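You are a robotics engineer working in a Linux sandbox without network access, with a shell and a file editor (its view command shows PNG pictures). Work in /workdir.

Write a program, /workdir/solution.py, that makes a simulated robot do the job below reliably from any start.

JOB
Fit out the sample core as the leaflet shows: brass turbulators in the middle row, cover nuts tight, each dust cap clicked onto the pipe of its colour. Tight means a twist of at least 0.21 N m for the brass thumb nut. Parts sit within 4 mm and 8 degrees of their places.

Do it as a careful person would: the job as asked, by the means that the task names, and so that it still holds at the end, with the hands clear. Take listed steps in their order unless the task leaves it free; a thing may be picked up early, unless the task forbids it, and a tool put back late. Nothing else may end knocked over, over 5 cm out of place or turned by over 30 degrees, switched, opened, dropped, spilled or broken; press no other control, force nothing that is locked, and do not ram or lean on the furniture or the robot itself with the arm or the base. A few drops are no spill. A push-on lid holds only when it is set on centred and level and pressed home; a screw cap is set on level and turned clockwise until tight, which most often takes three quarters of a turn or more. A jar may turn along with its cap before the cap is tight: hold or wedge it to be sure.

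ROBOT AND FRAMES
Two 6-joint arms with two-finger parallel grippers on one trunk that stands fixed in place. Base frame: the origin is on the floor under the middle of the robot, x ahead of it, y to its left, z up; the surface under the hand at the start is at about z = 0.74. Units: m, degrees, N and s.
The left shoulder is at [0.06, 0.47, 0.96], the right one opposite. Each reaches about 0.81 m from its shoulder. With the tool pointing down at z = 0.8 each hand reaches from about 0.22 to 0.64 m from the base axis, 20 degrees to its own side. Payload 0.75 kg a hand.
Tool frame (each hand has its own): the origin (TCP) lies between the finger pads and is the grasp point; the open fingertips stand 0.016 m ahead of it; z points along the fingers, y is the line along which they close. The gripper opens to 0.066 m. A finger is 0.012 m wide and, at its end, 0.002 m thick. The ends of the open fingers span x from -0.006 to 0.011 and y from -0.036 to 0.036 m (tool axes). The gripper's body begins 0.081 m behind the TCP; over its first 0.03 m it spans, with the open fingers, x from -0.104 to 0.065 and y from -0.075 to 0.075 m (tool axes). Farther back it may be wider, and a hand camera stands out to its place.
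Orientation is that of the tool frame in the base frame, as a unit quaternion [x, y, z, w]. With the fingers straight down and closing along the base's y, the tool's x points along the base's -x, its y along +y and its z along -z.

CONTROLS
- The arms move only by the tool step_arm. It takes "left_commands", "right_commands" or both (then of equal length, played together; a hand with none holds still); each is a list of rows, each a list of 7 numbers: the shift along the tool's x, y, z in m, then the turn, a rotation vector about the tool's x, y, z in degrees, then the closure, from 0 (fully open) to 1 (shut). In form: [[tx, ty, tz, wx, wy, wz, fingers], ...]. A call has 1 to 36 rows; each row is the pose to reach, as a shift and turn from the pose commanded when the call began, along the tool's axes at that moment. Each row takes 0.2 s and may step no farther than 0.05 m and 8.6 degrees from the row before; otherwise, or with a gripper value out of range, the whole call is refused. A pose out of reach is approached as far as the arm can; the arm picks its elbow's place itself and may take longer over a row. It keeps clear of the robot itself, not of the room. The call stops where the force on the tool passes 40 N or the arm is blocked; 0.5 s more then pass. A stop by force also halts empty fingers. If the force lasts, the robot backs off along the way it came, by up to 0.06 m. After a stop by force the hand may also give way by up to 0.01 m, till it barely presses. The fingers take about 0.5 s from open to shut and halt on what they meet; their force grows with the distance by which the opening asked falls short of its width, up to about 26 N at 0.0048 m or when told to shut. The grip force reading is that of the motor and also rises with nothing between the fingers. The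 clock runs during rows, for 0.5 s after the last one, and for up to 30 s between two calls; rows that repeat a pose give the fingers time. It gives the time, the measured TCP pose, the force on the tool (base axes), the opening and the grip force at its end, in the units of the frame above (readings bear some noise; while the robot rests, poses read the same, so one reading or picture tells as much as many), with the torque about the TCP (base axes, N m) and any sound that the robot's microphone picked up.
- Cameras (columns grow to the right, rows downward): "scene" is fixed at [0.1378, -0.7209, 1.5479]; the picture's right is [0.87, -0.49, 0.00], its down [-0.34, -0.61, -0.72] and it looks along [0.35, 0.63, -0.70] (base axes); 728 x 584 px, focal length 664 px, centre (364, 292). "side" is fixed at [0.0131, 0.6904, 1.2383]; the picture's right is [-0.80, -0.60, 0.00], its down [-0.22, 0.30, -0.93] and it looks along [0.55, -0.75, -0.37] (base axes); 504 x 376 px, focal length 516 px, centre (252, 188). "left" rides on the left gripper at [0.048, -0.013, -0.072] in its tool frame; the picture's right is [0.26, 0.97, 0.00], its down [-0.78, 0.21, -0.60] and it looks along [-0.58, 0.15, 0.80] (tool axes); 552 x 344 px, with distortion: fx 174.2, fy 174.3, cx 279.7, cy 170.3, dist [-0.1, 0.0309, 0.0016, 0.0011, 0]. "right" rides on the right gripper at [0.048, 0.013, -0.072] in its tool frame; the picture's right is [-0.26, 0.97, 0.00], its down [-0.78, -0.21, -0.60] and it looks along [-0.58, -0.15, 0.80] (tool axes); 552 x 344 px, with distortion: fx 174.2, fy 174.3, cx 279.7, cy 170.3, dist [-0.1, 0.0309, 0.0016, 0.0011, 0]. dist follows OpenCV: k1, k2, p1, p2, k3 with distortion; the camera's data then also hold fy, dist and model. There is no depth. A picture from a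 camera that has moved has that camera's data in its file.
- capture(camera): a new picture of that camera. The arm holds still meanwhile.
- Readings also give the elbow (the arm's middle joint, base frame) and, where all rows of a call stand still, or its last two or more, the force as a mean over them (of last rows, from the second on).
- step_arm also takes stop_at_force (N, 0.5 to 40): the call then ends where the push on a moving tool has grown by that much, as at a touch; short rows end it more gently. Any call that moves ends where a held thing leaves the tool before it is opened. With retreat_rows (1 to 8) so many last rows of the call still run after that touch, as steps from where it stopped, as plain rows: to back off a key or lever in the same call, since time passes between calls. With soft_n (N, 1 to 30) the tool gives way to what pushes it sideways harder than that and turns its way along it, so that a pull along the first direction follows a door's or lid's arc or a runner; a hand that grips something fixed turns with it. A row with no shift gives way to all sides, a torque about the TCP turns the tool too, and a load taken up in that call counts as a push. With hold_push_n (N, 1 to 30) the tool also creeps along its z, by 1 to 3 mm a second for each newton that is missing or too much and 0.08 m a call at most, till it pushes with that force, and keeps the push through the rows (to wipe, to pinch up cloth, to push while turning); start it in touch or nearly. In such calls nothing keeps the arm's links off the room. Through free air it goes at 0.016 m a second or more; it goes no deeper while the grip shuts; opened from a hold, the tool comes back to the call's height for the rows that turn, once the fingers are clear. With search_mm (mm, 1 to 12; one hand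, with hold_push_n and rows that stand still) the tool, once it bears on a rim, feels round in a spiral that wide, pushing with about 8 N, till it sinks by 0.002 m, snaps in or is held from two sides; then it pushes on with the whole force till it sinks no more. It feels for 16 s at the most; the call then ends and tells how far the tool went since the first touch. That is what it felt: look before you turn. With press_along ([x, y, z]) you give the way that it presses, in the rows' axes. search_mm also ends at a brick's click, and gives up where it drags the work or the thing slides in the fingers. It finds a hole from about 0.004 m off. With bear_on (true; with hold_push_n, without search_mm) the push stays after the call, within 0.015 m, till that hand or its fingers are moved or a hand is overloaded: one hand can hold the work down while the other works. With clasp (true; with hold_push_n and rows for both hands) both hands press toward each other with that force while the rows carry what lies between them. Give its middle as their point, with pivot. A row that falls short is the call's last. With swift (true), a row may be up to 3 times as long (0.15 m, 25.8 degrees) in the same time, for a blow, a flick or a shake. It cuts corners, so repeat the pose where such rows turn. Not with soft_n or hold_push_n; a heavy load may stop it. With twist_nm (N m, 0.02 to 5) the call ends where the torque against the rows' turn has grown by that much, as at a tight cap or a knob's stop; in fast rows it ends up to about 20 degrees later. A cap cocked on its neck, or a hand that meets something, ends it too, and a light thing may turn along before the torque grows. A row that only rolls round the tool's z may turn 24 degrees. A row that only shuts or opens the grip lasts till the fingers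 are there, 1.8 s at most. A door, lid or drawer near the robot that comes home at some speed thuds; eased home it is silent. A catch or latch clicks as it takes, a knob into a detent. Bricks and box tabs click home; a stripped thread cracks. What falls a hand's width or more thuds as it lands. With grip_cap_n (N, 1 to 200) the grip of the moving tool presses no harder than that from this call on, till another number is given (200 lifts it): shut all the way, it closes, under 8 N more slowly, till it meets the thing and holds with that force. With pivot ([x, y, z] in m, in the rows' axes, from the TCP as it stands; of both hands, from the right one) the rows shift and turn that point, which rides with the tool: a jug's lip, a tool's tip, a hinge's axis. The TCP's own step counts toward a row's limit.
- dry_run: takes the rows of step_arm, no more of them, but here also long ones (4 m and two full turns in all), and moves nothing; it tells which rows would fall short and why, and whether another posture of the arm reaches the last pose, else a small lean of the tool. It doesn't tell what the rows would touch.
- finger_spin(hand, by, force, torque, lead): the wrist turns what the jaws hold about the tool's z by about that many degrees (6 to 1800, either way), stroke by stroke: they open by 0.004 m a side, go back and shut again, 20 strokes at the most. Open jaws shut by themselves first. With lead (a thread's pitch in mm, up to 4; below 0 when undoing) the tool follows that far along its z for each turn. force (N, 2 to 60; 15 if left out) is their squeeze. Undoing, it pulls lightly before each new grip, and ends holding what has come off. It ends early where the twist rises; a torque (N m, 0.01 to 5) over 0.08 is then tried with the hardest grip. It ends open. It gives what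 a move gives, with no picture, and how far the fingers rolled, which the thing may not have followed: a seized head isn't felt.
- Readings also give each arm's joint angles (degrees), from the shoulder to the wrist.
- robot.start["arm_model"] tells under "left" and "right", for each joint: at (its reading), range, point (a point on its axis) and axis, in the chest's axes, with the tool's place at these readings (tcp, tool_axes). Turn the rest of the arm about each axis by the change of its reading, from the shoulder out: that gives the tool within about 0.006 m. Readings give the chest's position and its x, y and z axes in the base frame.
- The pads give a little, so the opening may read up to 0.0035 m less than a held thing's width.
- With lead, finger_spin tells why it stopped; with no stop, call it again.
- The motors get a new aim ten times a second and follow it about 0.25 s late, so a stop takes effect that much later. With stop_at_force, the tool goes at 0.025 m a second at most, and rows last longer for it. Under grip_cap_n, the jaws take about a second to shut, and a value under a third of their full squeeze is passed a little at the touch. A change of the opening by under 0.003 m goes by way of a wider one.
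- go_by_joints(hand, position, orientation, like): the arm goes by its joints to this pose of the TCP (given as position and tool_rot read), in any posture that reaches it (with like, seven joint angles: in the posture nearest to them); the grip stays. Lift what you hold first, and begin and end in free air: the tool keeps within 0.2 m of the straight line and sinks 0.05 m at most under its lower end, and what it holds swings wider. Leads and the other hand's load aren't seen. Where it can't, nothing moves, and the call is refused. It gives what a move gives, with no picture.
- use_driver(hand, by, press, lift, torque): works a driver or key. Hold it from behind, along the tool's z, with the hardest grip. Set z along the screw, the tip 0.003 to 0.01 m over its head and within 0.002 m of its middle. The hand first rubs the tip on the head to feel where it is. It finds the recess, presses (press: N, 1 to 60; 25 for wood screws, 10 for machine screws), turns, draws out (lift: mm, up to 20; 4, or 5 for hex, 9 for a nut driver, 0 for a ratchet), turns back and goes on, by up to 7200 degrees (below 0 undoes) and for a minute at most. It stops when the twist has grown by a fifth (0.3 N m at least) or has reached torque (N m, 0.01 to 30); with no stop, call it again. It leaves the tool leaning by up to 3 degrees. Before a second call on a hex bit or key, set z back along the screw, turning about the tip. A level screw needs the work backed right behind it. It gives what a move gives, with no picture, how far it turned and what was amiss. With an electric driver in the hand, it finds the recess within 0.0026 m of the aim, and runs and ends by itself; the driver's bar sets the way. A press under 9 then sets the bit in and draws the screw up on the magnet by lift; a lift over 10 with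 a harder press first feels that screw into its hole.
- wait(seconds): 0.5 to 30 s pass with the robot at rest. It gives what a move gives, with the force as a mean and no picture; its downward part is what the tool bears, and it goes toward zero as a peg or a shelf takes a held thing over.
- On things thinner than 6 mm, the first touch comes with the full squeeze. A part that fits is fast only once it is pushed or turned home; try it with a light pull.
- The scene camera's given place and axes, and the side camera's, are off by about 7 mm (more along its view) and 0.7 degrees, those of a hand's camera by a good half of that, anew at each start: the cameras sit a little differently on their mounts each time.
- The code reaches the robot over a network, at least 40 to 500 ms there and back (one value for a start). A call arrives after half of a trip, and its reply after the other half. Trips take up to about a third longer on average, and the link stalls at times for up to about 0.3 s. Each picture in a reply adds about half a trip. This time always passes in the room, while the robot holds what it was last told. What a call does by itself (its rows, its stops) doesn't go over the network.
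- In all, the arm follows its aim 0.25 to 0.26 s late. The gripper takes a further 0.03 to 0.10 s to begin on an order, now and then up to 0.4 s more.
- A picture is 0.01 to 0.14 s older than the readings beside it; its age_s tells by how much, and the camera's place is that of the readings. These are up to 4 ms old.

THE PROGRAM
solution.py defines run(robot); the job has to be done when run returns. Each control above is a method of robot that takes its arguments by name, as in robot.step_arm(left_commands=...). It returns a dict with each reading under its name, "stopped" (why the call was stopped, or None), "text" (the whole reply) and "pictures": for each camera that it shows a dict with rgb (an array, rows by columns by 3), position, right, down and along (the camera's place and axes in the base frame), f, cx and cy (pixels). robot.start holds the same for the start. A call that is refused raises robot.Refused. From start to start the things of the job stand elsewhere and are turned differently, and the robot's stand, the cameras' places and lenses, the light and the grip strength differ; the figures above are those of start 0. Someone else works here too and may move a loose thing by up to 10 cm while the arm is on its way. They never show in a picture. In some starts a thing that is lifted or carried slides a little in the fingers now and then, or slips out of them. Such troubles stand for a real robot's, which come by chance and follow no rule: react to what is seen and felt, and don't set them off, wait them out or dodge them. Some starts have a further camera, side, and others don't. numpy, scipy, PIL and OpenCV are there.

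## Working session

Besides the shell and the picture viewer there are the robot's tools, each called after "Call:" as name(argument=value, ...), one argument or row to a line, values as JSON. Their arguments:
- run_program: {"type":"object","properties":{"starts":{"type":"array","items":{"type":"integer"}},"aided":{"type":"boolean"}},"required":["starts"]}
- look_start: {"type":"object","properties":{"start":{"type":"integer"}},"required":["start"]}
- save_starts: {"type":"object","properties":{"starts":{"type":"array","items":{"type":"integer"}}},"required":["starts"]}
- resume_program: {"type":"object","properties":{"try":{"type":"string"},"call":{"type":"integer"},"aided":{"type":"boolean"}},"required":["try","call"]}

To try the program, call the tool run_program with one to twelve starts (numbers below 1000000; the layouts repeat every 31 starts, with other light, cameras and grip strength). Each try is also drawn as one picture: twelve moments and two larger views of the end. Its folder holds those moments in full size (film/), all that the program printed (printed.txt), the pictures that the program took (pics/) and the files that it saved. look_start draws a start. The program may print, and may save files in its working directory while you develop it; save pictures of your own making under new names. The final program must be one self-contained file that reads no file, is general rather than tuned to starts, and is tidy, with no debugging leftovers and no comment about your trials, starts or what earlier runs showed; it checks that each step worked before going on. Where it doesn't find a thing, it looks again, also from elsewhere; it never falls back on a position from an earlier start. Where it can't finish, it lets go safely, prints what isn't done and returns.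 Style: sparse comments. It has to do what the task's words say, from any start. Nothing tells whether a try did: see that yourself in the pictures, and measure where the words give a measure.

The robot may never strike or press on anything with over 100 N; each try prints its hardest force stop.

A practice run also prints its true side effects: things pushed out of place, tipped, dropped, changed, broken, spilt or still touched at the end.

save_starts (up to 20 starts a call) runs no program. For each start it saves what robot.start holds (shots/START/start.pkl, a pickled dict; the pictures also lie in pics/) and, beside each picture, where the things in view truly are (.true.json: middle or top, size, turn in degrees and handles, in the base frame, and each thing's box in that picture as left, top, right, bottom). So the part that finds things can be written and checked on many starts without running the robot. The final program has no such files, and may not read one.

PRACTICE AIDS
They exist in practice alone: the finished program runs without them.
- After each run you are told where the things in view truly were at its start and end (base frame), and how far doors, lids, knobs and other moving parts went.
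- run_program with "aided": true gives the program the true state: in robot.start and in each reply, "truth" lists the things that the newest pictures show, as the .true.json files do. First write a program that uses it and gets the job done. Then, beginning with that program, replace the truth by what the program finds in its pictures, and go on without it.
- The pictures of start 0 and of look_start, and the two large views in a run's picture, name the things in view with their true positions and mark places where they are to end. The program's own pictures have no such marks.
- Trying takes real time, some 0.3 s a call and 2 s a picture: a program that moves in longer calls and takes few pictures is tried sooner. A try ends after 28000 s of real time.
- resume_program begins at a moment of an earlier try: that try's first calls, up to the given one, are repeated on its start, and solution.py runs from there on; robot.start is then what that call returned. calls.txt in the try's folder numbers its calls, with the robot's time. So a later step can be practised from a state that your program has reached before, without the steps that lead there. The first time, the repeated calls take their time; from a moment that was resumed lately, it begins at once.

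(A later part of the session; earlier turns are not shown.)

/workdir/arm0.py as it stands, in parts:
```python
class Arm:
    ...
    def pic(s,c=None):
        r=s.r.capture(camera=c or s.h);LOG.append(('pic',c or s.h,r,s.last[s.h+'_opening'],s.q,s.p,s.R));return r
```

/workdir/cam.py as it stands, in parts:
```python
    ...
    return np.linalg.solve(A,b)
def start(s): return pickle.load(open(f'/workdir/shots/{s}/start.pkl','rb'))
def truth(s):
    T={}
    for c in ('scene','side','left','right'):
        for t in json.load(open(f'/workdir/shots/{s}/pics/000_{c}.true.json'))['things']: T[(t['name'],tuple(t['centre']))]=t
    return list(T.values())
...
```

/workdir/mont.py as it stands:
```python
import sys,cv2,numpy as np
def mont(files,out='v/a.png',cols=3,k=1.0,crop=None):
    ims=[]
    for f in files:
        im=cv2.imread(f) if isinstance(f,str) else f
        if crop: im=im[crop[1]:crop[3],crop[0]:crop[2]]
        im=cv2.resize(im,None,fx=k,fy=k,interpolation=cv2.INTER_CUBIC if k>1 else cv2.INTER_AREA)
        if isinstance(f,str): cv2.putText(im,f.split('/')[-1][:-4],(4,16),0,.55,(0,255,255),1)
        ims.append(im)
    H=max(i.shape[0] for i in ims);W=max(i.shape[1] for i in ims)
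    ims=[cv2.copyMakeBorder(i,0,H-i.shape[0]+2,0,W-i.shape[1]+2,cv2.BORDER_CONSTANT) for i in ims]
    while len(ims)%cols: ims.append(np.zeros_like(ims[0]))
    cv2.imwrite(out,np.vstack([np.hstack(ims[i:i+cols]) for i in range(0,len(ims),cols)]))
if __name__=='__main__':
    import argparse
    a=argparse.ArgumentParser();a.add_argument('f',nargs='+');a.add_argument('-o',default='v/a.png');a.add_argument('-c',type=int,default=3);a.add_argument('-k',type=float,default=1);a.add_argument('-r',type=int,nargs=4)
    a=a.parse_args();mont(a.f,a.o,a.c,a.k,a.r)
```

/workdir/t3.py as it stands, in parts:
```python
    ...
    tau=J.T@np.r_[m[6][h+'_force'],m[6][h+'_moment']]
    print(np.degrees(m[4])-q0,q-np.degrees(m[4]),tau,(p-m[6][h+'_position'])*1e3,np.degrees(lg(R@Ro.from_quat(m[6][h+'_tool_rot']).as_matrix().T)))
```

View /workdir/v/a.png

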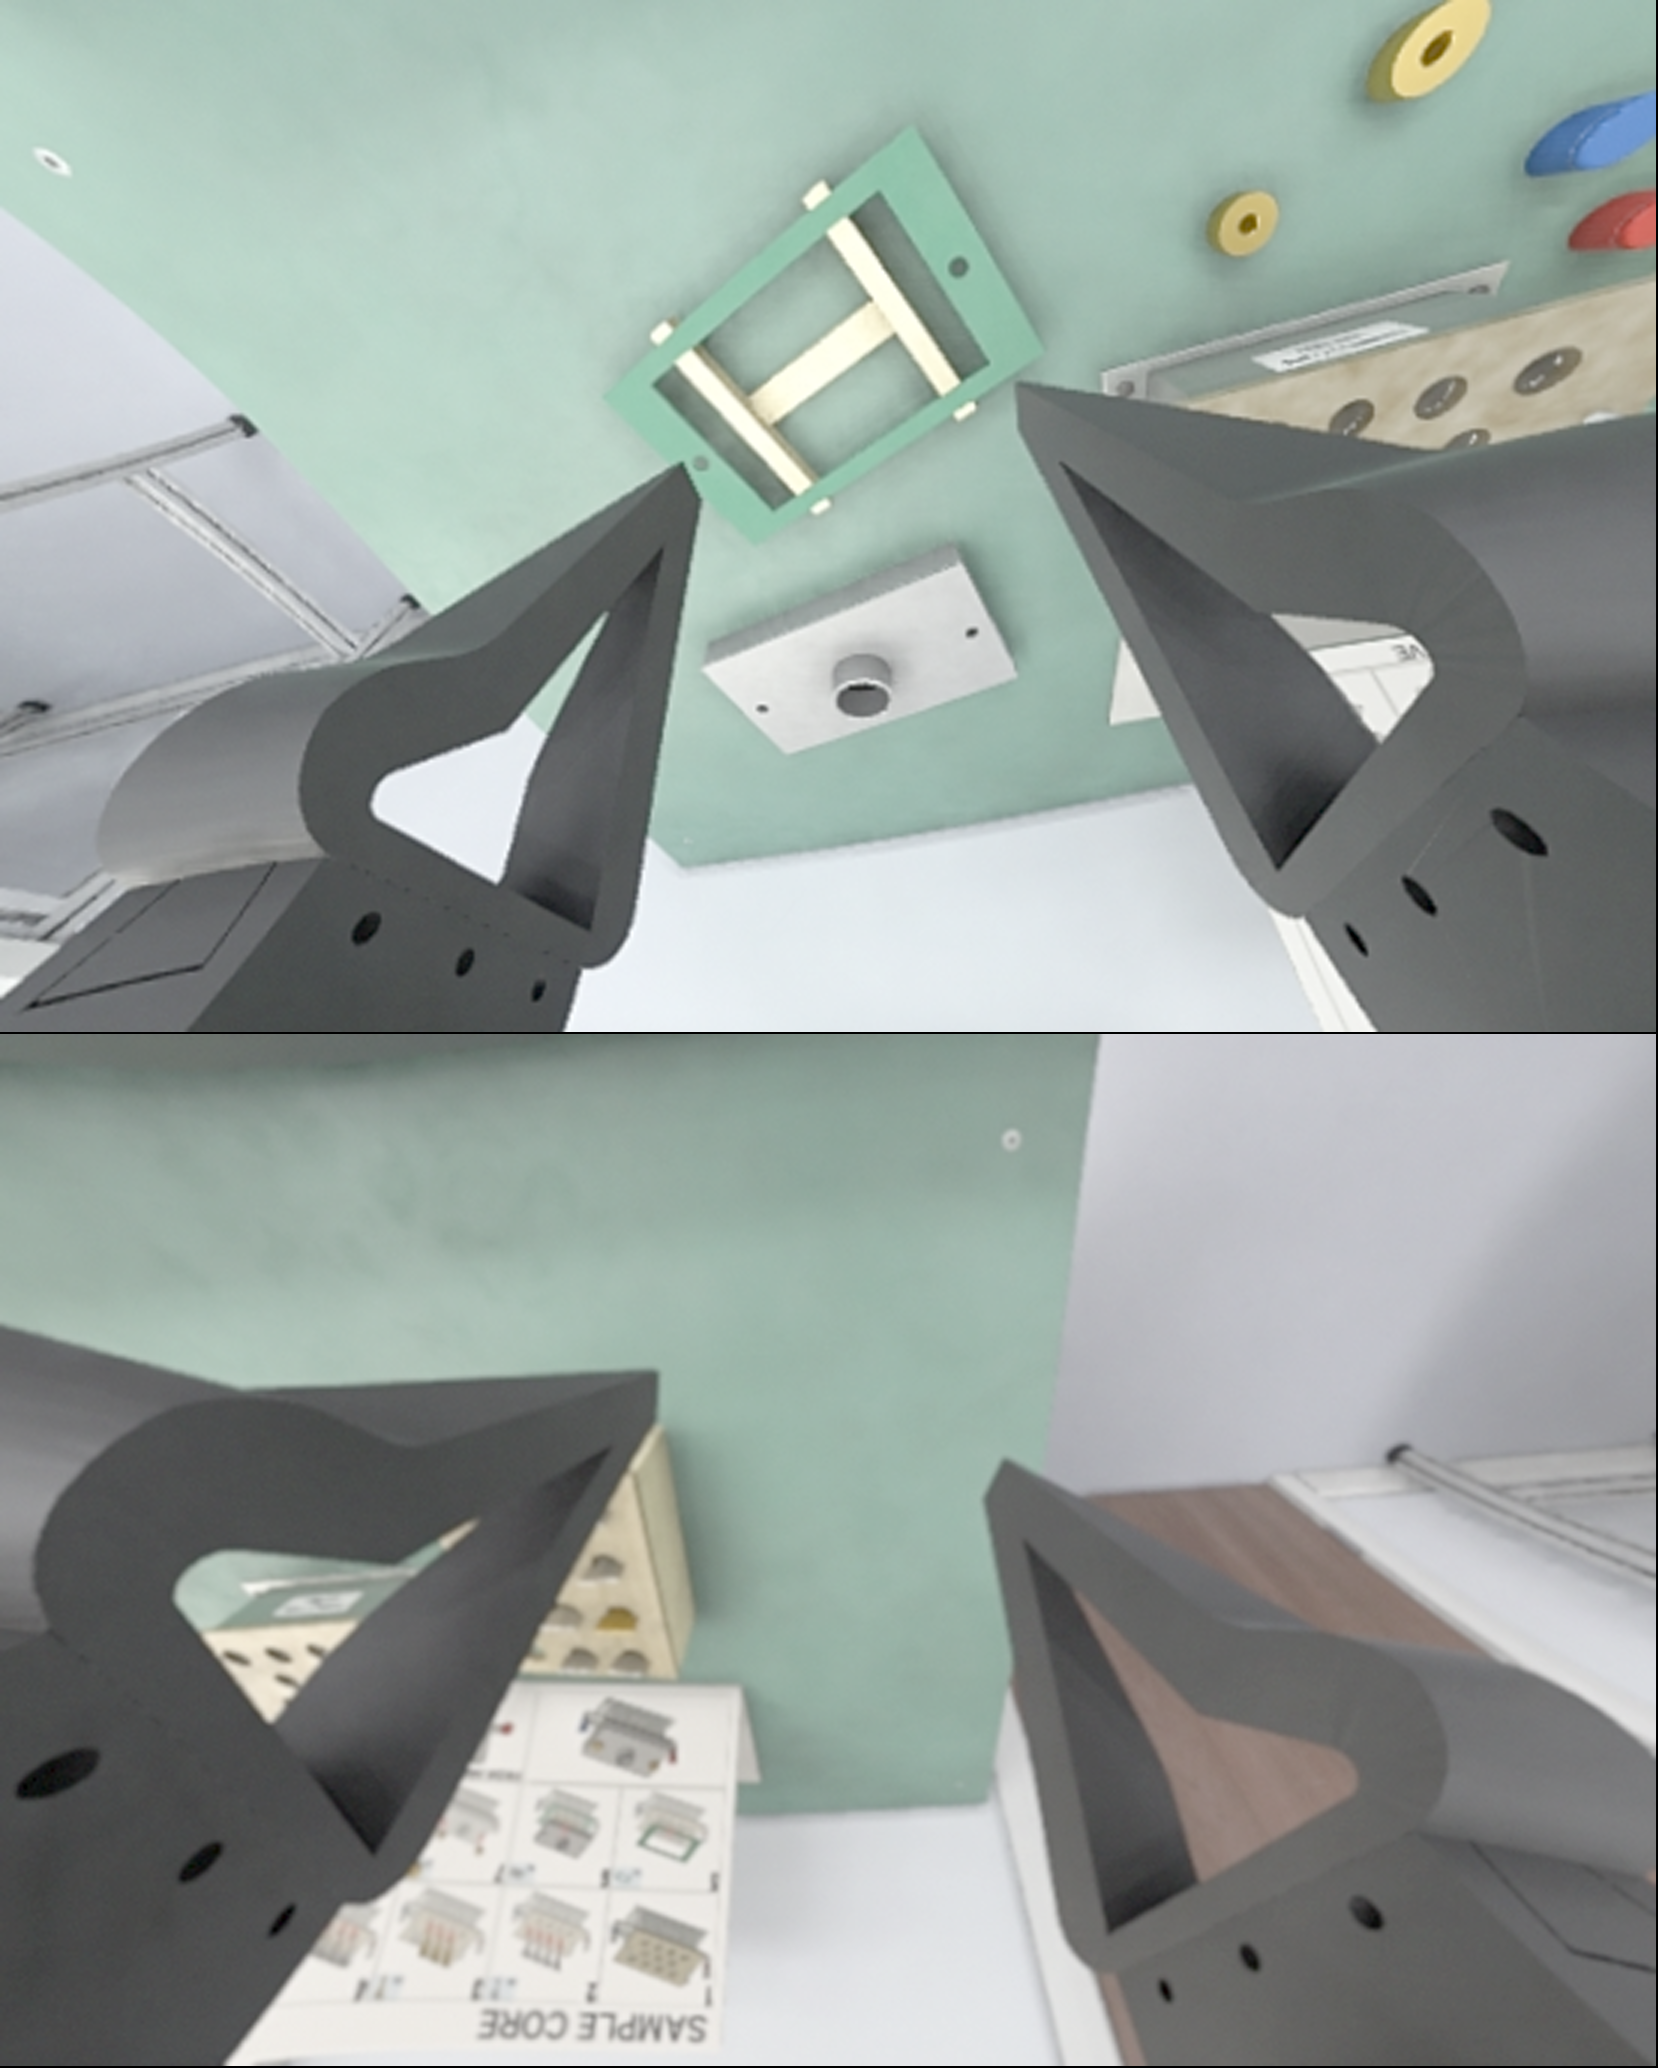

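View /workdir/v/b.png

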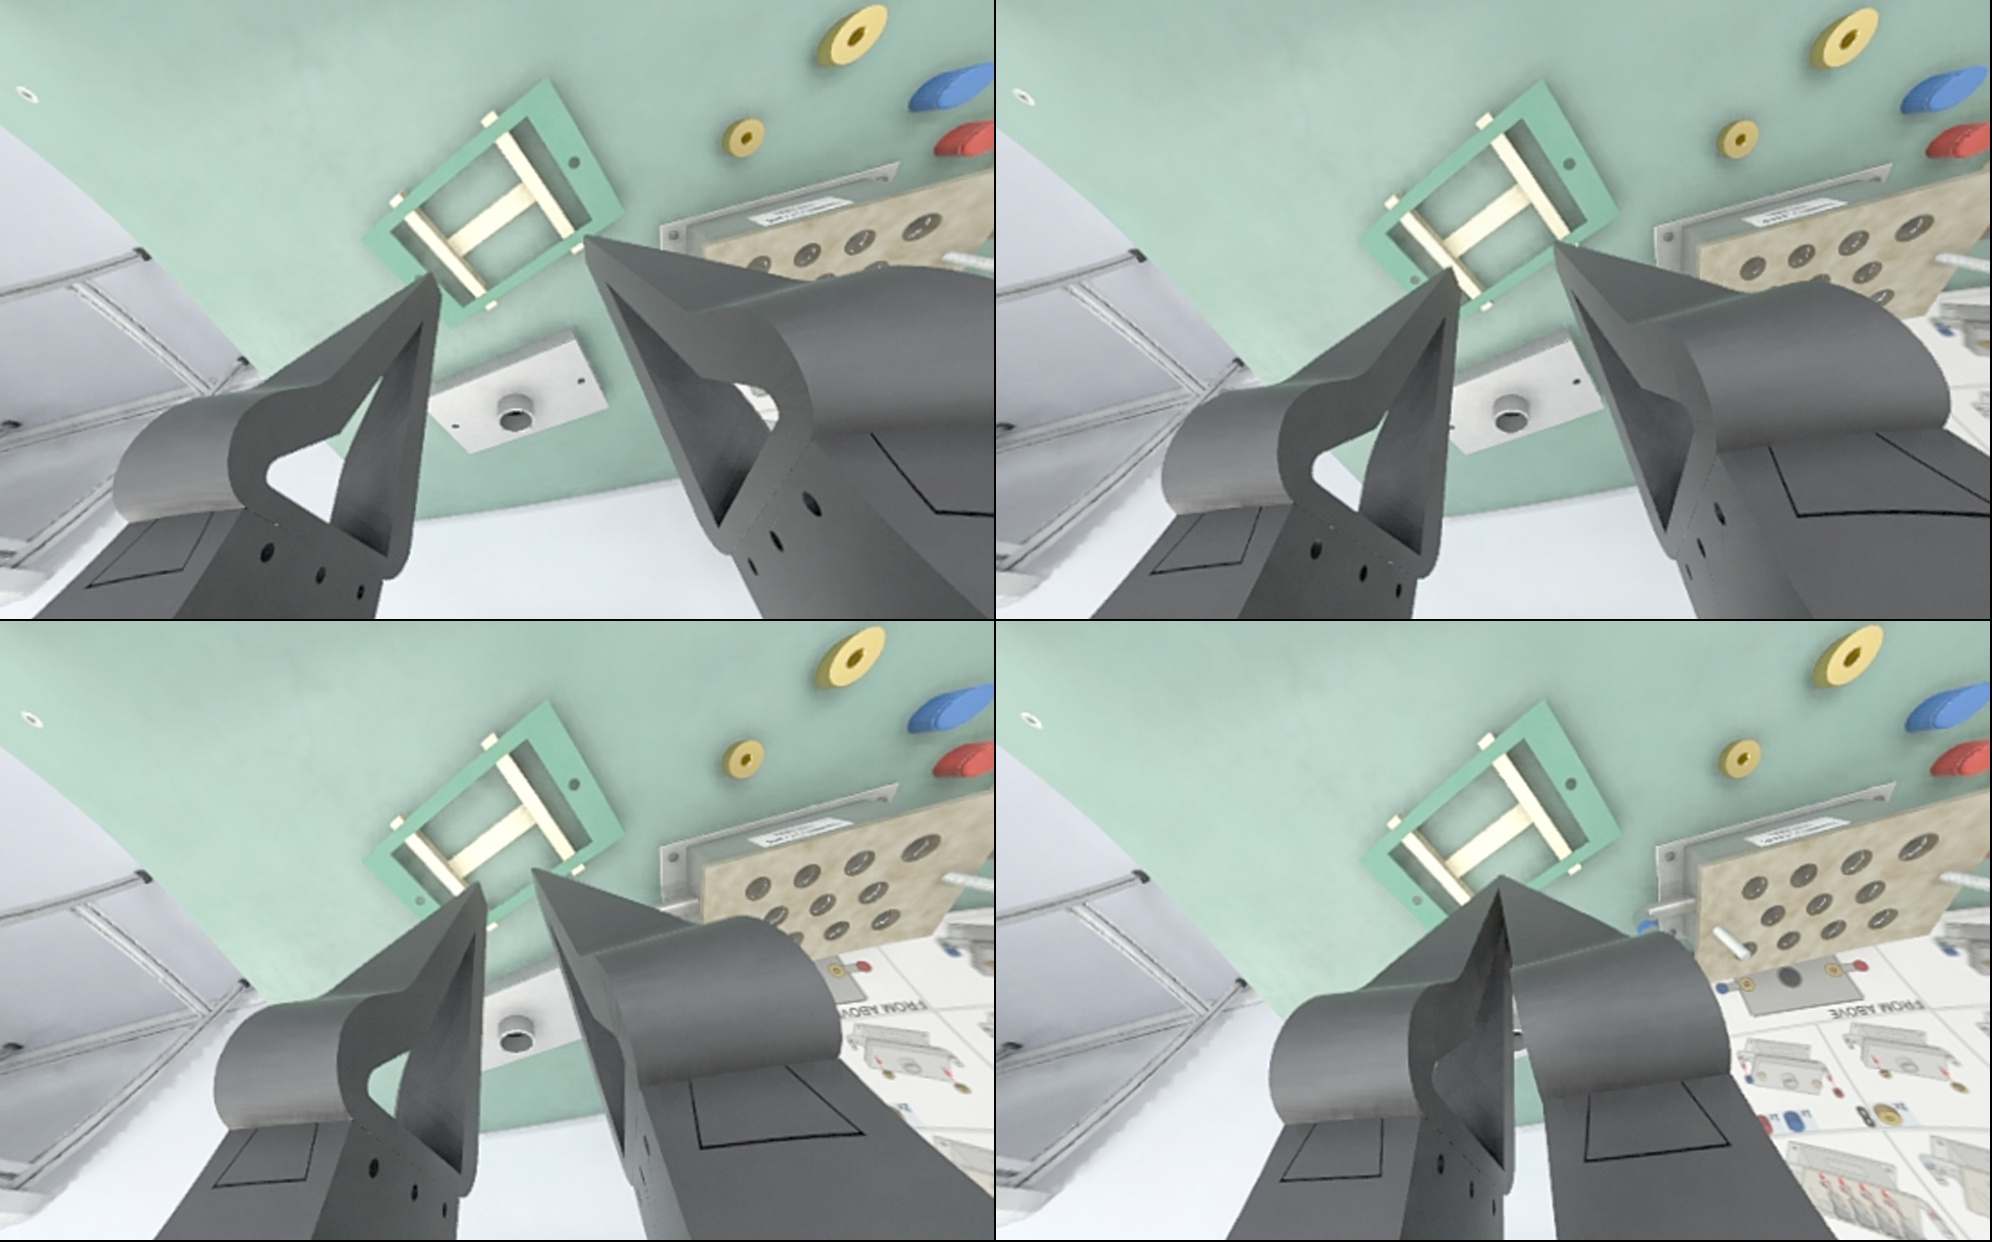

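```bash
cd /workdir; mkdir -p src; cat > src/a_geo.py <<'EOF'
"""Fits out the sample core: turbulators, gasket, cover, thumb nuts and dust caps.

The joints are soft and the readings are off, so every grasp and every seating is steered by
the hand's camera: edge models of the parts are fitted to its pictures.
"""
import cv2
import numpy as np
from scipy.spatial.transform import Rotation

MM = 1e-3
DEG = np.pi / 180
X, Y, Z = np.eye(3)


class Trouble(Exception):
    """A step did not work out."""


# ---------------------------------------------------------------- frames

def rot(w):
    return cv2.Rodrigues(np.asarray(w, float))[0]


def rotvec(R):
    return Rotation.from_matrix(R).as_rotvec()


def frame(p=(0, 0, 0), R=np.eye(3)):
    T = np.eye(4)
    T[:3, :3], T[:3, 3] = R, p
    return T


def flat(p, yaw=0.0):
    return frame(p, rot(Z * yaw))


def inv(T):
    return frame(-T[:3, :3].T @ T[:3, 3], T[:3, :3].T)


def put(T, P):
    return np.asarray(P, float) @ T[:3, :3].T + T[:3, 3]


def twist(x):
    return frame(x[:3], rot(x[3:]))


def untwist(T):
    return np.r_[T[:3, 3], rotvec(T[:3, :3])]


def shifted(T, d):
    return frame(T[:3, 3] + d, T[:3, :3])


def yaw_of(T):
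    return np.arctan2(T[1, 0], T[0, 0])


def tilt_of(T):
    return np.arccos(np.clip(T[2, 2], -1, 1))


def wrap(a, period=2 * np.pi):
    return (a + period / 2) % period - period / 2


def unit(v):
    return v / np.maximum(np.linalg.norm(v, axis=-1, keepdims=True), 1e-12)


def norm(v):
    return float(np.linalg.norm(v))


def heading(a):
    return np.array([np.cos(a), np.sin(a), 0.0])


def leaning(azimuth, lean):
    """Tool axes: fingers down, leaning toward the azimuth, closing level, camera underneath."""
    return rot(Z * azimuth) @ rot(-Y * lean) @ np.diag([-1.0, 1, -1])


def sigmas(shift, turn):
    return np.r_[np.ones(3) * shift, np.ones(3) * turn]


EOF
cat > src/b_view.py <<'EOF'
# ---------------------------------------------------------------- pictures and edge fitting

LIGHT, WARM, GREEN, RED, BLUE, YELLOW = range(6)
HUES = np.array([[0.3, 0.4, 0.3], [1.0, -0.6, -0.4], [-1.0, 1.0, 0.0], [1.0, -1.0, 0.0],
                 [-0.5, -0.5, 1.0], [0.7, 0.3, -1.0]], np.float32)


class View:
    """One picture, with its lens and its camera's place as read."""

    def __init__(self, pic):
        self.rgb = np.ascontiguousarray(pic["rgb"])
        u, _, v = np.linalg.svd(np.array([pic["right"], pic["down"], pic["along"]], float).T)
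        self.pose = frame(pic["position"], u @ v)
        self.f = np.array([pic["f"], pic.get("fy", pic["f"])], float)
        self.c = np.array([pic["cx"], pic["cy"]], float) - 0.5
        self.dist = np.array(pic.get("dist", np.zeros(5)), float)
        self.size = np.array(self.rgb.shape[1::-1])
        self.hidden = np.zeros(self.rgb.shape[:2], np.uint8)
        self.colour = self.rgb.astype(np.float32)
        self.maps = {}

    def project(self, P):
        z = np.maximum(P[..., 2], 1e-3)
        x, y = np.clip(P[..., 0] / z, -3, 3), np.clip(P[..., 1] / z, -3, 3)
        k1, k2, p1, p2, k3 = self.dist
        r = x * x + y * y
        g = 1 + r * (k1 + r * (k2 + r * k3))
        bent = np.stack([x * g + 2 * p1 * x * y + p2 * (r + 2 * x * x),
                         y * g + p1 * (r + 2 * y * y) + 2 * p2 * x * y], -1)
        return bent * self.f + self.c

    def rays(self, uv):
        K = np.array([[self.f[0], 0, self.c[0]], [0, self.f[1], self.c[1]], [0, 0, 1]])
        uv = np.asarray(uv, float)
        n = cv2.undistortPointsIter(uv.reshape(-1, 1, 2), K, self.dist, None, None, (3, 40, 1e-8))
        return np.concatenate([n.reshape(uv.shape), np.ones(uv.shape[:-1] + (1,))], -1)

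    def sees(self, uv, margin=3):
        inside = np.all((uv > margin) & (uv < self.size - 1 - margin), -1)
        i = np.clip(np.rint(uv).astype(int), 0, self.size - 1)
        return inside & (self.hidden[i[..., 1], i[..., 0]] == 0)

    def hues(self, blur):
        if blur not in self.maps:
            self.maps[blur] = np.log(cv2.GaussianBlur(self.colour, (0, 0), blur) + 12) @ HUES.T
        return self.maps[blur]

    def sample(self, uv):
        m = uv.reshape(len(uv), -1, 2).astype(np.float32)
        got = cv2.remap(self.colour, m, None, cv2.INTER_LINEAR, borderMode=cv2.BORDER_REPLICATE)
        return got.reshape(uv.shape[:-1] + (3,))

    def plan_view(self, T, half, step):
        """The plane z = 0 of T (in the camera's frame) seen square on; rows run along its x."""
        xs, ys = (np.arange(-h, h + step / 2, step) for h in half)
        grid = np.stack(np.broadcast_arrays(xs[:, None], ys[None, :], 0.0), -1)
        uv = self.project(put(T, grid))
        return self.sample(uv), self.sees(uv, 1), grid


class Edges:
    """Points on a model's outlines, each with its tangent, its outward side and the hue that falls there."""

    def __init__(self):
        self.parts = []

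    def add(self, P, tangent, out, hue, fall, tag=0):
        n = len(P)
        if n:
            self.parts.append(np.column_stack([P, np.broadcast_to(tangent, (n, 3)), np.broadcast_to(out, (n, 3)),
                                               np.full(n, hue), np.full(n, fall), np.full(n, tag)]))

    def line(self, a, b, out, hue, fall, step=5 * MM, tag=0):
        a, b = np.asarray(a, float), np.asarray(b, float)
        n = max(2, int(norm(b - a) / step))
        self.add(a + (np.arange(n)[:, None] + 0.5) / n * (b - a), unit(b - a), out, hue, fall, tag)

    def circle(self, centre, radius, hue, fall, n=20, facing=None, tag=0):
        a = (np.arange(n) + 0.5) * 2 * np.pi / n
        out = np.column_stack([np.cos(a), np.sin(a), np.zeros(n)])
        if facing is not None:
            out = out[out @ unit(facing * (X + Y)) > 0.15]
        self.add(np.asarray(centre) + radius * out, np.cross(Z, out), out, hue, fall, tag)

    def flanks(self, eye, foot, height, radius, hue, fall, step=2 * MM, tag=0):
        """The two sides of an upright cylinder as seen from the eye."""
        to_eye = (eye - foot) * (X + Y)
        if norm(to_eye) > 1.5 * radius:
            for sign in (-1, 1):
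                out = rot(Z * sign * np.arccos(radius / norm(to_eye))) @ unit(to_eye)
                self.line(foot + radius * out, foot + radius * out + height * Z, out, hue, fall, step, tag)

    def drum(self, eye, foot, height, radius, hue, fall, n=36, tag=0):
        """The whole outline of an upright cylinder seen from above."""
        foot = np.asarray(foot, float)
        if norm((eye - foot)[:2]) < radius:
            return self.circle(foot + height * Z, radius, hue, fall, n, tag=tag)
        self.circle(foot + height * Z, radius, hue, fall, n, foot - eye, tag)
        self.circle(foot, radius, hue, fall, n, eye - foot, tag)
        self.flanks(eye, foot, height, radius, hue, fall, tag=tag)

    def slab(self, eye, half, low, high, hue, fall, step=5 * MM, window=False, tag=0):
        """The outline of a flat box, or of a window in one, seen from above."""
        for out, along, d, w in ((X, Y, *half), (-X, Y, *half), (Y, X, *half[::-1]), (-Y, X, *half[::-1])):
            near = (eye @ out > d) != window
            mid = d * out + (low if near else high) * Z
            ends = (w - 2 * MM) * along
            self.line(mid - ends, mid + ends, -out if window else out, hue, fall, step, tag)

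    def done(self):
        e = np.vstack(self.parts)
        self.P, self.tangent, self.out = e[:, :3], e[:, 3:6], e[:, 6:9]
        self.hue, self.fall, self.tag = e[:, 9].astype(int), e[:, 10], e[:, 11].astype(int)
        return self


class Fit:
    """A model's pose in the camera's frame, and how much of its outline was found."""

    def __init__(self, T, found, shown, tag, rms, cov):
        self.T, self.found, self.shown, self.tag, self.rms, self.cov = T, found, shown, tag, rms, cov
        self.count = int(found.sum())
        self.share = self.count / max(int(shown.sum()), 1)


def edges_of(model, T):
    return model(inv(T)[:3, 3]).done()


def find_edges(view, T, e, reach):
    """Looks across each model edge for the nearest fitting step in its hue."""
    P = put(T, e.P)
    uv = view.project(P)
    along = unit(view.project(P + 1e-4 * e.tangent @ T[:3, :3].T) - uv)
    across = np.column_stack([-along[:, 1], along[:, 0]])
    across *= np.sign(np.sum(across * (view.project(P + 1e-4 * e.out @ T[:3, :3].T) - uv), 1))[:, None]
    shown = view.sees(uv) & view.sees(uv + 1.5 * across) & view.sees(uv - 1.5 * across) & (P[:, 2] > 0.01)
    s = np.arange(-np.ceil(reach) - 3, np.ceil(reach) + 3.1, 0.5)
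    line = uv[:, None] + s[:, None] * across[:, None]
    colour = sum(view.sample(line + k * along[:, None]) for k in (-0.8, 0, 0.8)) / 3
    hue = np.einsum("nsc,nc->ns", np.log(colour + 12), HUES[e.hue])
    drop = (hue[:, :-6] + hue[:, 1:-5] + hue[:, 2:-4] - hue[:, 4:-2] - hue[:, 5:-1] - hue[:, 6:]) / 3
    drop /= e.fall[:, None]
    peak = np.zeros_like(drop, bool)
    peak[:, 1:-1] = (drop[:, 1:-1] >= drop[:, :-2]) & (drop[:, 1:-1] > drop[:, 2:])
    merit = np.minimum(drop, 1.0) * np.exp(-0.5 * (s[3:-3] / (0.8 * reach)) ** 2) * (peak & (drop > 0.2))
    k, rows = merit.argmax(1), np.arange(len(P))
    # The edge lies where the colour is halfway between those of its two sides.
    near = colour[rows[:, None], np.clip(k[:, None] + 3 + np.arange(-4, 5), 0, len(s) - 1)]
    a, b = near[:, :2].mean(1), near[:, -2:].mean(1)
    w = HUES[e.hue] / ((a + b) / 2 + 12)
    span = np.sum((a - b) * w, 1)
    part = np.einsum("nsc,nc->ns", near[:, 1:-1] - b[:, None], w) / np.where(np.abs(span) > 1e-3, span, 1)[:, None]
    offset = s[k + 3] + np.clip(np.clip(part, 0, 1).sum(1) * 0.5 - 1.75, -1, 1)
    found = shown & (merit[rows, k] > 0) & view.sees(uv + offset[:, None] * across)
    return uv + offset[:, None] * across, across, np.minimum(drop[rows, k], 1.0) * found, shown


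def refine(view, model, T, sigma, reaches=(5, 3, 2, 1.5), prior=None):
    """Gauss-Newton fit of a model's pose to the edges in a picture; sigma is how well the prior is known."""
    prior = T if prior is None else prior
    sigma = np.maximum(sigma, 1e-7)
    for reach in reaches:
        e = edges_of(model, T)
        target, across, strength, shown = find_edges(view, T, e, reach)
        for scale in (0.5 * reach, 0.3 * reach, 0.25 * reach):
            uv = view.project(put(T, e.P))
            miss = np.sum((target - uv) * across, 1)
            J = np.column_stack([np.sum((view.project(put(T @ twist(d), e.P)) - uv) * across, 1) / 1e-6
                                 for d in np.eye(6) * 1e-6])
            w = strength / (1 + (miss / scale) ** 2) ** 2 / (0.5 + 0.5 * scale) ** 2
            H = J.T @ (J * w[:, None]) + np.diag(sigma ** -2.0)
            T = T @ twist(np.linalg.solve(H, J.T @ (w * miss) + untwist(inv(T) @ prior) / sigma ** 2))
    miss = np.sum((target - view.project(put(T, e.P))) * across, 1)
    found = (strength > 0.25) & (np.abs(miss) < 0.9)
    rms = float(np.sqrt(np.mean(miss[found] ** 2))) if found.any() else 9.0
    return Fit(T, found, shown, e.tag, rms, np.linalg.inv(H))


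def search(view, model, T, draw, gap=2.5 * MM, count=700, rounds=5, seed=0):
    """Coarse search: poses drawn about T are bred toward the best contrast across the model's edges."""
    rng = np.random.default_rng(seed)
    e = edges_of(model, T)
    uv = view.project(put(T, e.P))
    pick = np.flatnonzero(np.all((uv > -40) & (uv < view.size + 40), 1))
    if len(pick) < 8:
        return T
    pick = rng.permutation(pick)[:140]
    P = np.stack([e.P[pick] - gap * e.out[pick], e.P[pick] + gap * e.out[pick]]).reshape(-1, 3)
    hues = view.hues(1.0)
    z = rng.normal(size=(3 * count, draw.shape[1]))
    z[0] = 0
    for k in range(rounds):
        x = z @ draw.T
        R = T[:3, :3] @ Rotation.from_rotvec(x[:, 3:]).as_matrix()
        Q = P.astype(np.float32) @ R.transpose(0, 2, 1).astype(np.float32) + put(T, x[:, :3])[:, None]
        uv = view.project(Q).reshape(len(z), 2, -1, 2)
        i = np.clip(np.rint(uv).astype(int), 0, view.size - 1)
        value = hues[i[..., 1], i[..., 0], e.hue[pick]]
        seen = view.sees(uv, 1).all(1)
        gain = np.where(seen, np.clip((value[:, 0] - value[:, 1]) / e.fall[pick], -0.5, 1), 0.25)
        score = gain.sum(1) - 0.5 * np.sum(z * z, 1)
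        best = z[np.argsort(-score)[:max(3, 24 >> k)]]
        z = best[rng.integers(len(best), size=count)] + rng.normal(size=(count, z.shape[1])) * 0.3 * 0.62 ** k
        z[:len(best)] = best
    return T @ twist(draw @ best[0])


def spread(T, sigma, swing):
    """Columns that span where a thing may appear: its own doubt, and the camera's swinging about the hand."""
    R, p = T[:3, :3], T[:3, 3] - 0.09 * Z
    return np.column_stack([np.diag(sigma)] + [swing * np.r_[R.T @ np.cross(a, p), R.T @ a] for a in np.eye(3)])


EOF
cat > dev.py <<'EOF'
import pickle,json,glob,os,sys,time
import numpy as np,cv2
from mont import mont
np.set_printoptions(precision=2,suppress=True,linewidth=220)
for _f in sorted(glob.glob('/workdir/src/[a-y]_*.py')): exec(compile(open(_f).read(),_f,'exec'))
def start(s): return pickle.load(open(f'/workdir/shots/{s}/start.pkl','rb'))
def truth(s):
    T={}
    for c in ('scene','side','left','right'):
        for t in json.load(open(f'/workdir/shots/{s}/pics/000_{c}.true.json'))['things']: T[(t['name'],tuple(t['centre']))]=t
    return list(T.values())
def draw(view,items,k=2,gamma=.8,crop=None):
    im=(255*(view.rgb[...,::-1]/255.)**gamma).astype(np.uint8)
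    im=cv2.resize(im,None,fx=k,fy=k,interpolation=cv2.INTER_CUBIC)
    for model,T in items:
        e=edges_of(model,T);t,a,st,sh=find_edges(view,T,e,1.5);uv=view.project(put(T,e.P));m=np.abs(np.sum((t-uv)*a,1))
        for u,s,h,d in zip(uv,st,sh,m):
            if np.abs(u).max()<2000: cv2.circle(im,tuple(int(x*16) for x in (u+.5)*k-.5),14,(0,255,0) if s>.25 and d<.9 else (0,0,255) if h else (255,128,0),-1,cv2.LINE_AA,4)
    return im if crop is None else im[int(crop[1]*k):int(crop[3]*k),int(crop[0]*k):int(crop[2]*k)]
EOF
cat > t4.py <<'EOF'
from dev import *
H=np.array([(.032,y,0) for y in(-.057,-.019,.019,.057)]+[(0,y,0) for y in(-.038,0,.038)]+[(-.032,y,0) for y in(-.057,-.019,.019,.057)])
def core(eye):
    e=Edges()
    for h in H: e.circle(h,.0105,LIGHT,-.6,24)
    e.slab(eye,(.062,.1),-.004,0,WARM,.2,tag=1)
    return e
def darkmask(v):
    g=cv2.GaussianBlur(v.colour,(0,0),1);d=((g.max(2)<75)&(g.max(2)-g.min(2)<14)).astype(np.uint8)
    d=cv2.morphologyEx(d,cv2.MORPH_OPEN,np.ones((3,3),np.uint8));n,l=cv2.connectedComponents(d);k=np.unique(l[-2]);v.hidden=cv2.dilate(np.isin(l,k[k>0]).astype(np.uint8),np.ones((3,3),np.uint8))
if __name__=='__main__':
  C=pickle.load(open('cores.pkl','rb'));out={}
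  for s in (0,2,9,13):
    L=[m for m in pickle.load(open(f'runs/005_start{s}/log.pkl','rb')) if m[0]=='pic' and m[1] in('left','right')]
    W=flat([C[s][0],C[s][1]+.003,.812]);ims=[];out[s]=[]
    for i,m in enumerate(L):
        if not(i<29 or 44<=i<64): continue
        v=View(m[2]['pictures'][m[1]]);darkmask(v);T=inv(v.pose)@W;t=time.time()
        T1=search(v,core,T,spread(T,sigmas(.007,1*DEG),3*DEG),gap=.003)
        f=refine(v,core,T1,sigmas(.02,10*DEG));Tc=W@inv(f.T)
        tool_r=frame(m[5],m[6]);he=inv(tool_r)@v.pose;tool_t=Tc@inv(he)
        if s==9 or f.share<.6: print(s,i,m[1][0],f.count,'%.2f %.2f'%(f.share,f.rms),'dp',(tool_t[:3,3]-tool_r[:3,3])*1e3,'dR(tool)',rotvec(tool_r[:3,:3].T@tool_t[:3,:3])/DEG,'q',m[4]/DEG,'%.2f'%(time.time()-t))
        out[s].append((i,m[1],f.T,f.share))
        if i in(0,5,22,23,24,26,27,44,46,47,48,55):ims.append(draw(v,[(core,f.T)],1.2))
    if s==9:mont(ims)
  pickle.dump(out,open('corefits.pkl','wb'))
EOF
python3 t4.py
```

```text
9 0 l 310 0.90 0.48 dp [13.1   3.59  8.76] dR(tool) [-1.08 -0.19  2.97] q [48.18 41.98 53.32 -0.72 50.42  0.77] 0.14
9 1 l 294 0.80 0.47 dp [10.73  5.45  6.56] dR(tool) [-1.13 -1.82  3.42] q [48.43 44.08 58.28 -0.41 43.75  0.45] 0.13
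9 2 l 264 0.73 0.45 dp [11.76  4.36  6.55] dR(tool) [-1.46 -1.92  3.29] q [48.81 45.11 59.32  0.26 44.83  2.09] 0.13
9 3 l 262 0.76 0.45 dp [10.97  5.51  5.59] dR(tool) [-1.22 -1.69  3.36] q [48.52 45.18 59.11 -0.62 43.76  1.32] 0.13
9 4 l 284 0.78 0.50 dp [11.48  6.17  7.76] dR(tool) [-0.6  -1.59  3.2 ] q [48.19 44.6  58.65 -2.54 43.18  1.  ] 0.13
9 5 l 286 0.82 0.52 dp [11.23  4.61  8.28] dR(tool) [-1.05 -0.89  3.27] q [47.83 44.07 57.62 -1.2  42.   -1.26] 0.12
9 6 l 286 0.80 0.49 dp [10.11  5.32  6.91] dR(tool) [-1.32 -1.75  3.4 ] q [47.75 44.32 56.73 -0.93 44.3  -1.36] 0.13
9 7 l 262 0.75 0.46 dp [11.4   5.09  6.1 ] dR(tool) [-1.39 -1.8   3.41] q [48.05 45.49 57.82  0.86 45.03 -0.12] 0.13
9 8 l 260 0.74 0.45 dp [11.36  5.27  5.71] dR(tool) [-1.31 -1.75  3.33] q [48.54 45.49 58.93  0.11 44.07  0.64] 0.12
9 9 l 277 0.79 0.48 dp [11.24  5.06  6.18] dR(tool) [-1.28 -1.85  3.35] q [48.6  45.57 59.   -0.56 43.36 -0.06] 0.13
9 10 l 272 0.77 0.48 dp [10.89  4.81  7.07] dR(tool) [-1.21 -1.76  3.46] q [48.48 45.49 58.52 -2.25 42.   -0.36] 0.13
9 11 l 270 0.78 0.50 dp [10.99  4.3   8.3 ] dR(tool) [-1.12 -1.09  3.31] q [47.94 44.06 56.89 -2.08 43.61 -0.96] 0.13
9 12 l 292 0.82 0.50 dp [11.29  5.45  6.9 ] dR(tool) [-1.09 -1.82  3.39] q [47.84 44.   58.67 -0.61 44.91 -1.82] 0.13
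9 13 l 295 0.80 0.49 dp [11.41  6.29  7.08] dR(tool) [-0.68 -1.72  3.27] q [48.3  43.96 59.21  0.78 43.98 -0.14] 0.14
9 14 l 294 0.80 0.48 dp [10.69  5.63  6.55] dR(tool) [-1.09 -1.81  3.45] q [48.58 44.28 58.76  0.2  42.74  1.85] 0.13
9 15 l 299 0.82 0.50 dp [10.5   5.22  6.88] dR(tool) [-1.04 -1.8   3.44] q [48.74 44.78 58.65 -1.08 41.28  0.83] 0.14
9 16 l 290 0.81 0.50 dp [9.94 5.13 7.22] dR(tool) [-1.23 -1.8   3.44] q [48.1  44.66 57.93 -2.31 42.18 -0.25] 0.15
9 17 l 299 0.82 0.48 dp [10.44  5.6   6.64] dR(tool) [-1.25 -1.82  3.46] q [47.88 44.67 56.62 -0.34 44.42 -0.19] 0.14
9 18 l 303 0.85 0.51 dp [10.14  4.97  7.15] dR(tool) [-1.3  -1.71  3.46] q [47.84 44.92 56.71 -0.19 43.12 -0.28] 0.14
9 19 l 291 0.80 0.47 dp [10.74  5.29  6.72] dR(tool) [-1.11 -1.78  3.46] q [48.23 44.98 57.74 -1.38 43.    1.62] 0.14
9 20 l 295 0.81 0.49 dp [10.58  5.41  6.97] dR(tool) [-1.09 -1.8   3.45] q [48.6  44.37 58.7  -1.73 42.03  0.92] 0.13
9 21 l 233 0.76 0.51 dp [8.05 5.03 8.64] dR(tool) [-1.08 -1.48  3.54] q [48.14 45.94 59.62 -0.67 29.74  0.29] 0.13
9 22 l 82 0.73 0.43 dp [ 7.6   2.25 10.83] dR(tool) [-1.37  0.69  3.4 ] q [47.85 47.83 57.77  0.3  20.51 -0.78] 0.14
9 23 l 232 0.61 0.45 dp [12.09  6.16  4.12] dR(tool) [-1.63 -0.28  3.43] q [ 40.49  44.99  63.77  31.45  43.17 -51.76] 0.13
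9 24 l 284 0.82 0.51 dp [8.24 4.58 9.57] dR(tool) [ 0.44 -1.75  3.4 ] q [ 52.94  41.32  64.69 -30.38  43.27  49.37] 0.14
9 25 l 243 0.81 0.48 dp [11.91  3.02 10.32] dR(tool) [-1.22  0.3   2.86] q [46.64 42.26 56.88  1.   41.12 -2.15] 0.14
9 26 l 318 0.89 0.46 dp [3.41 5.64 1.77] dR(tool) [0.63 1.18 3.16] q [  48.31   41.58   62.07   -1.53   38.63 -175.32] 0.13
9 27 l 295 0.90 0.46 dp [2.59 5.53 1.76] dR(tool) [0.25 0.94 2.94] q [  48.38   45.67   60.59   -2.27   29.75 -174.76] 0.12
9 28 l 313 0.85 0.45 dp [2.15 5.67 1.49] dR(tool) [1.09 2.03 3.5 ] q [  47.6    42.84   65.85   -1.77   37.58 -175.54] 0.14
9 44 r 340 0.94 0.23 dp [13.61 -2.14 -4.13] dR(tool) [-2.42  2.63  3.11] q [38.31 28.69 76.37  1.39 45.32 -1.98] 0.14
9 45 r 216 0.92 0.27 dp [16.63 -3.67 -6.  ] dR(tool) [-1.67  2.74  3.61] q [40.54 38.06 71.53 -0.18 31.15  0.9 ] 0.14
9 46 r 306 0.93 0.26 dp [16.21 -0.38  0.26] dR(tool) [-3.45 -0.18  2.66] q [ 34.42  39.03  66.17  21.98  51.57 -45.86] 0.13
9 47 r 315 0.95 0.24 dp [12.94 -3.43 -5.75] dR(tool) [-0.04  3.84  3.1 ] q [ 43.41  36.74  71.9  -21.19  48.15  44.04] 0.14
9 48 r 310 0.97 0.23 dp [11.64 -0.49 -0.25] dR(tool) [-3.03  2.41  2.11] q [38.68 37.87 63.55  0.21 68.14 -1.35] 0.13
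9 49 r 340 0.95 0.23 dp [13.29 -1.45 -2.38] dR(tool) [-2.65  2.4   2.94] q [38.68 35.7  72.63  1.18 49.72 -1.74] 0.13
9 50 r 332 0.94 0.23 dp [12.79 -1.17 -1.91] dR(tool) [-2.67  2.51  2.9 ] q [38.64 35.66 73.14  2.08 49.9  -0.82] 0.13
9 51 r 353 0.95 0.24 dp [13.16 -1.33 -2.31] dR(tool) [-2.69  2.46  2.91] q [38.39 35.62 72.11  3.   49.58 -0.9 ] 0.13
9 52 r 344 0.95 0.25 dp [13.48 -1.79 -3.3 ] dR(tool) [-2.71  2.36  2.99] q [38.01 35.52 70.52  2.28 49.39 -1.76] 0.12
9 53 r 334 0.93 0.24 dp [13.35 -1.93 -3.66] dR(tool) [-2.69  2.35  3.04] q [37.97 34.81 70.82  1.56 48.46 -3.54] 0.13
9 54 r 313 0.93 0.25 dp [13.41 -2.13 -3.43] dR(tool) [-2.63  2.38  3.02] q [38.11 34.74 72.06  0.39 47.59 -1.83] 0.13
9 55 r 350 0.95 0.23 dp [13.08 -1.6  -2.52] dR(tool) [-2.54  2.48  2.94] q [38.83 35.03 73.42  1.75 47.84 -0.53] 0.13
9 56 r 352 0.94 0.23 dp [13.2  -1.97 -2.86] dR(tool) [-2.64  2.55  2.99] q [39.18 34.77 73.31  1.39 49.02 -0.43] 0.14
9 57 r 354 0.95 0.22 dp [13.23 -1.63 -2.83] dR(tool) [-2.63  2.51  2.96] q [38.79 34.13 73.43  0.99 49.27 -1.24] 0.13
9 58 r 347 0.94 0.24 dp [13.22 -1.77 -3.46] dR(tool) [-2.66  2.45  2.96] q [38.48 34.08 72.18  2.27 48.54 -1.96] 0.13
9 59 r 328 0.93 0.25 dp [13.74 -1.96 -3.55] dR(tool) [-2.67  2.38  3.03] q [37.9  34.07 70.84  2.11 47.98 -2.99] 0.13
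9 60 r 325 0.94 0.26 dp [13.86 -2.19 -4.  ] dR(tool) [-2.6   2.46  3.05] q [37.91 34.74 70.57  0.47 47.18 -2.97] 0.13
9 61 r 328 0.93 0.25 dp [13.82 -2.62 -3.83] dR(tool) [-2.53  2.56  3.03] q [38.33 34.67 70.55 -0.47 47.95 -0.51] 0.14
9 62 r 345 0.94 0.23 dp [13.41 -2.11 -3.04] dR(tool) [-2.65  2.43  2.94] q [38.68 34.83 72.41 -0.13 48.73 -1.87] 0.13
9 63 r 352 0.95 0.22 dp [13.08 -1.8  -2.26] dR(tool) [-2.69  2.42  2.91] q [39.23 35.32 73.22  0.61 49.8  -2.38] 0.13
13 4 l 214 0.58 0.43 dp [-6.54  0.24  2.29] dR(tool) [ 1.23 -1.86 -1.52] q [48.12 44.48 58.73 -2.24 43.1   0.89] 0.14
13 8 l 217 0.60 0.46 dp [-5.65  0.14  0.94] dR(tool) [ 0.92 -2.25 -0.84] q [48.6  45.86 58.39  0.34 44.38  0.58] 0.14
13 9 l 207 0.58 0.46 dp [-5.58  0.21  1.08] dR(tool) [ 0.96 -2.23 -0.84] q [48.73 45.84 59.39 -0.82 43.1   0.37] 0.15
13 10 l 211 0.57 0.40 dp [-6.29 -0.29  2.59] dR(tool) [ 1.   -1.76 -1.42] q [48.61 45.56 58.27 -2.19 42.28 -0.5 ] 0.14
13 22 l 77 0.60 0.49 dp [-1.7  -0.51  3.65] dR(tool) [ 0.71  0.01 -2.08] q [47.9  47.69 58.46  0.68 19.72 -1.07] 0.13
13 23 l 202 0.53 0.45 dp [-2.82  0.57  2.54] dR(tool) [-0.09 -2.18 -1.13] q [ 40.63  44.77  64.03  31.45  43.12 -51.91] 0.14
```

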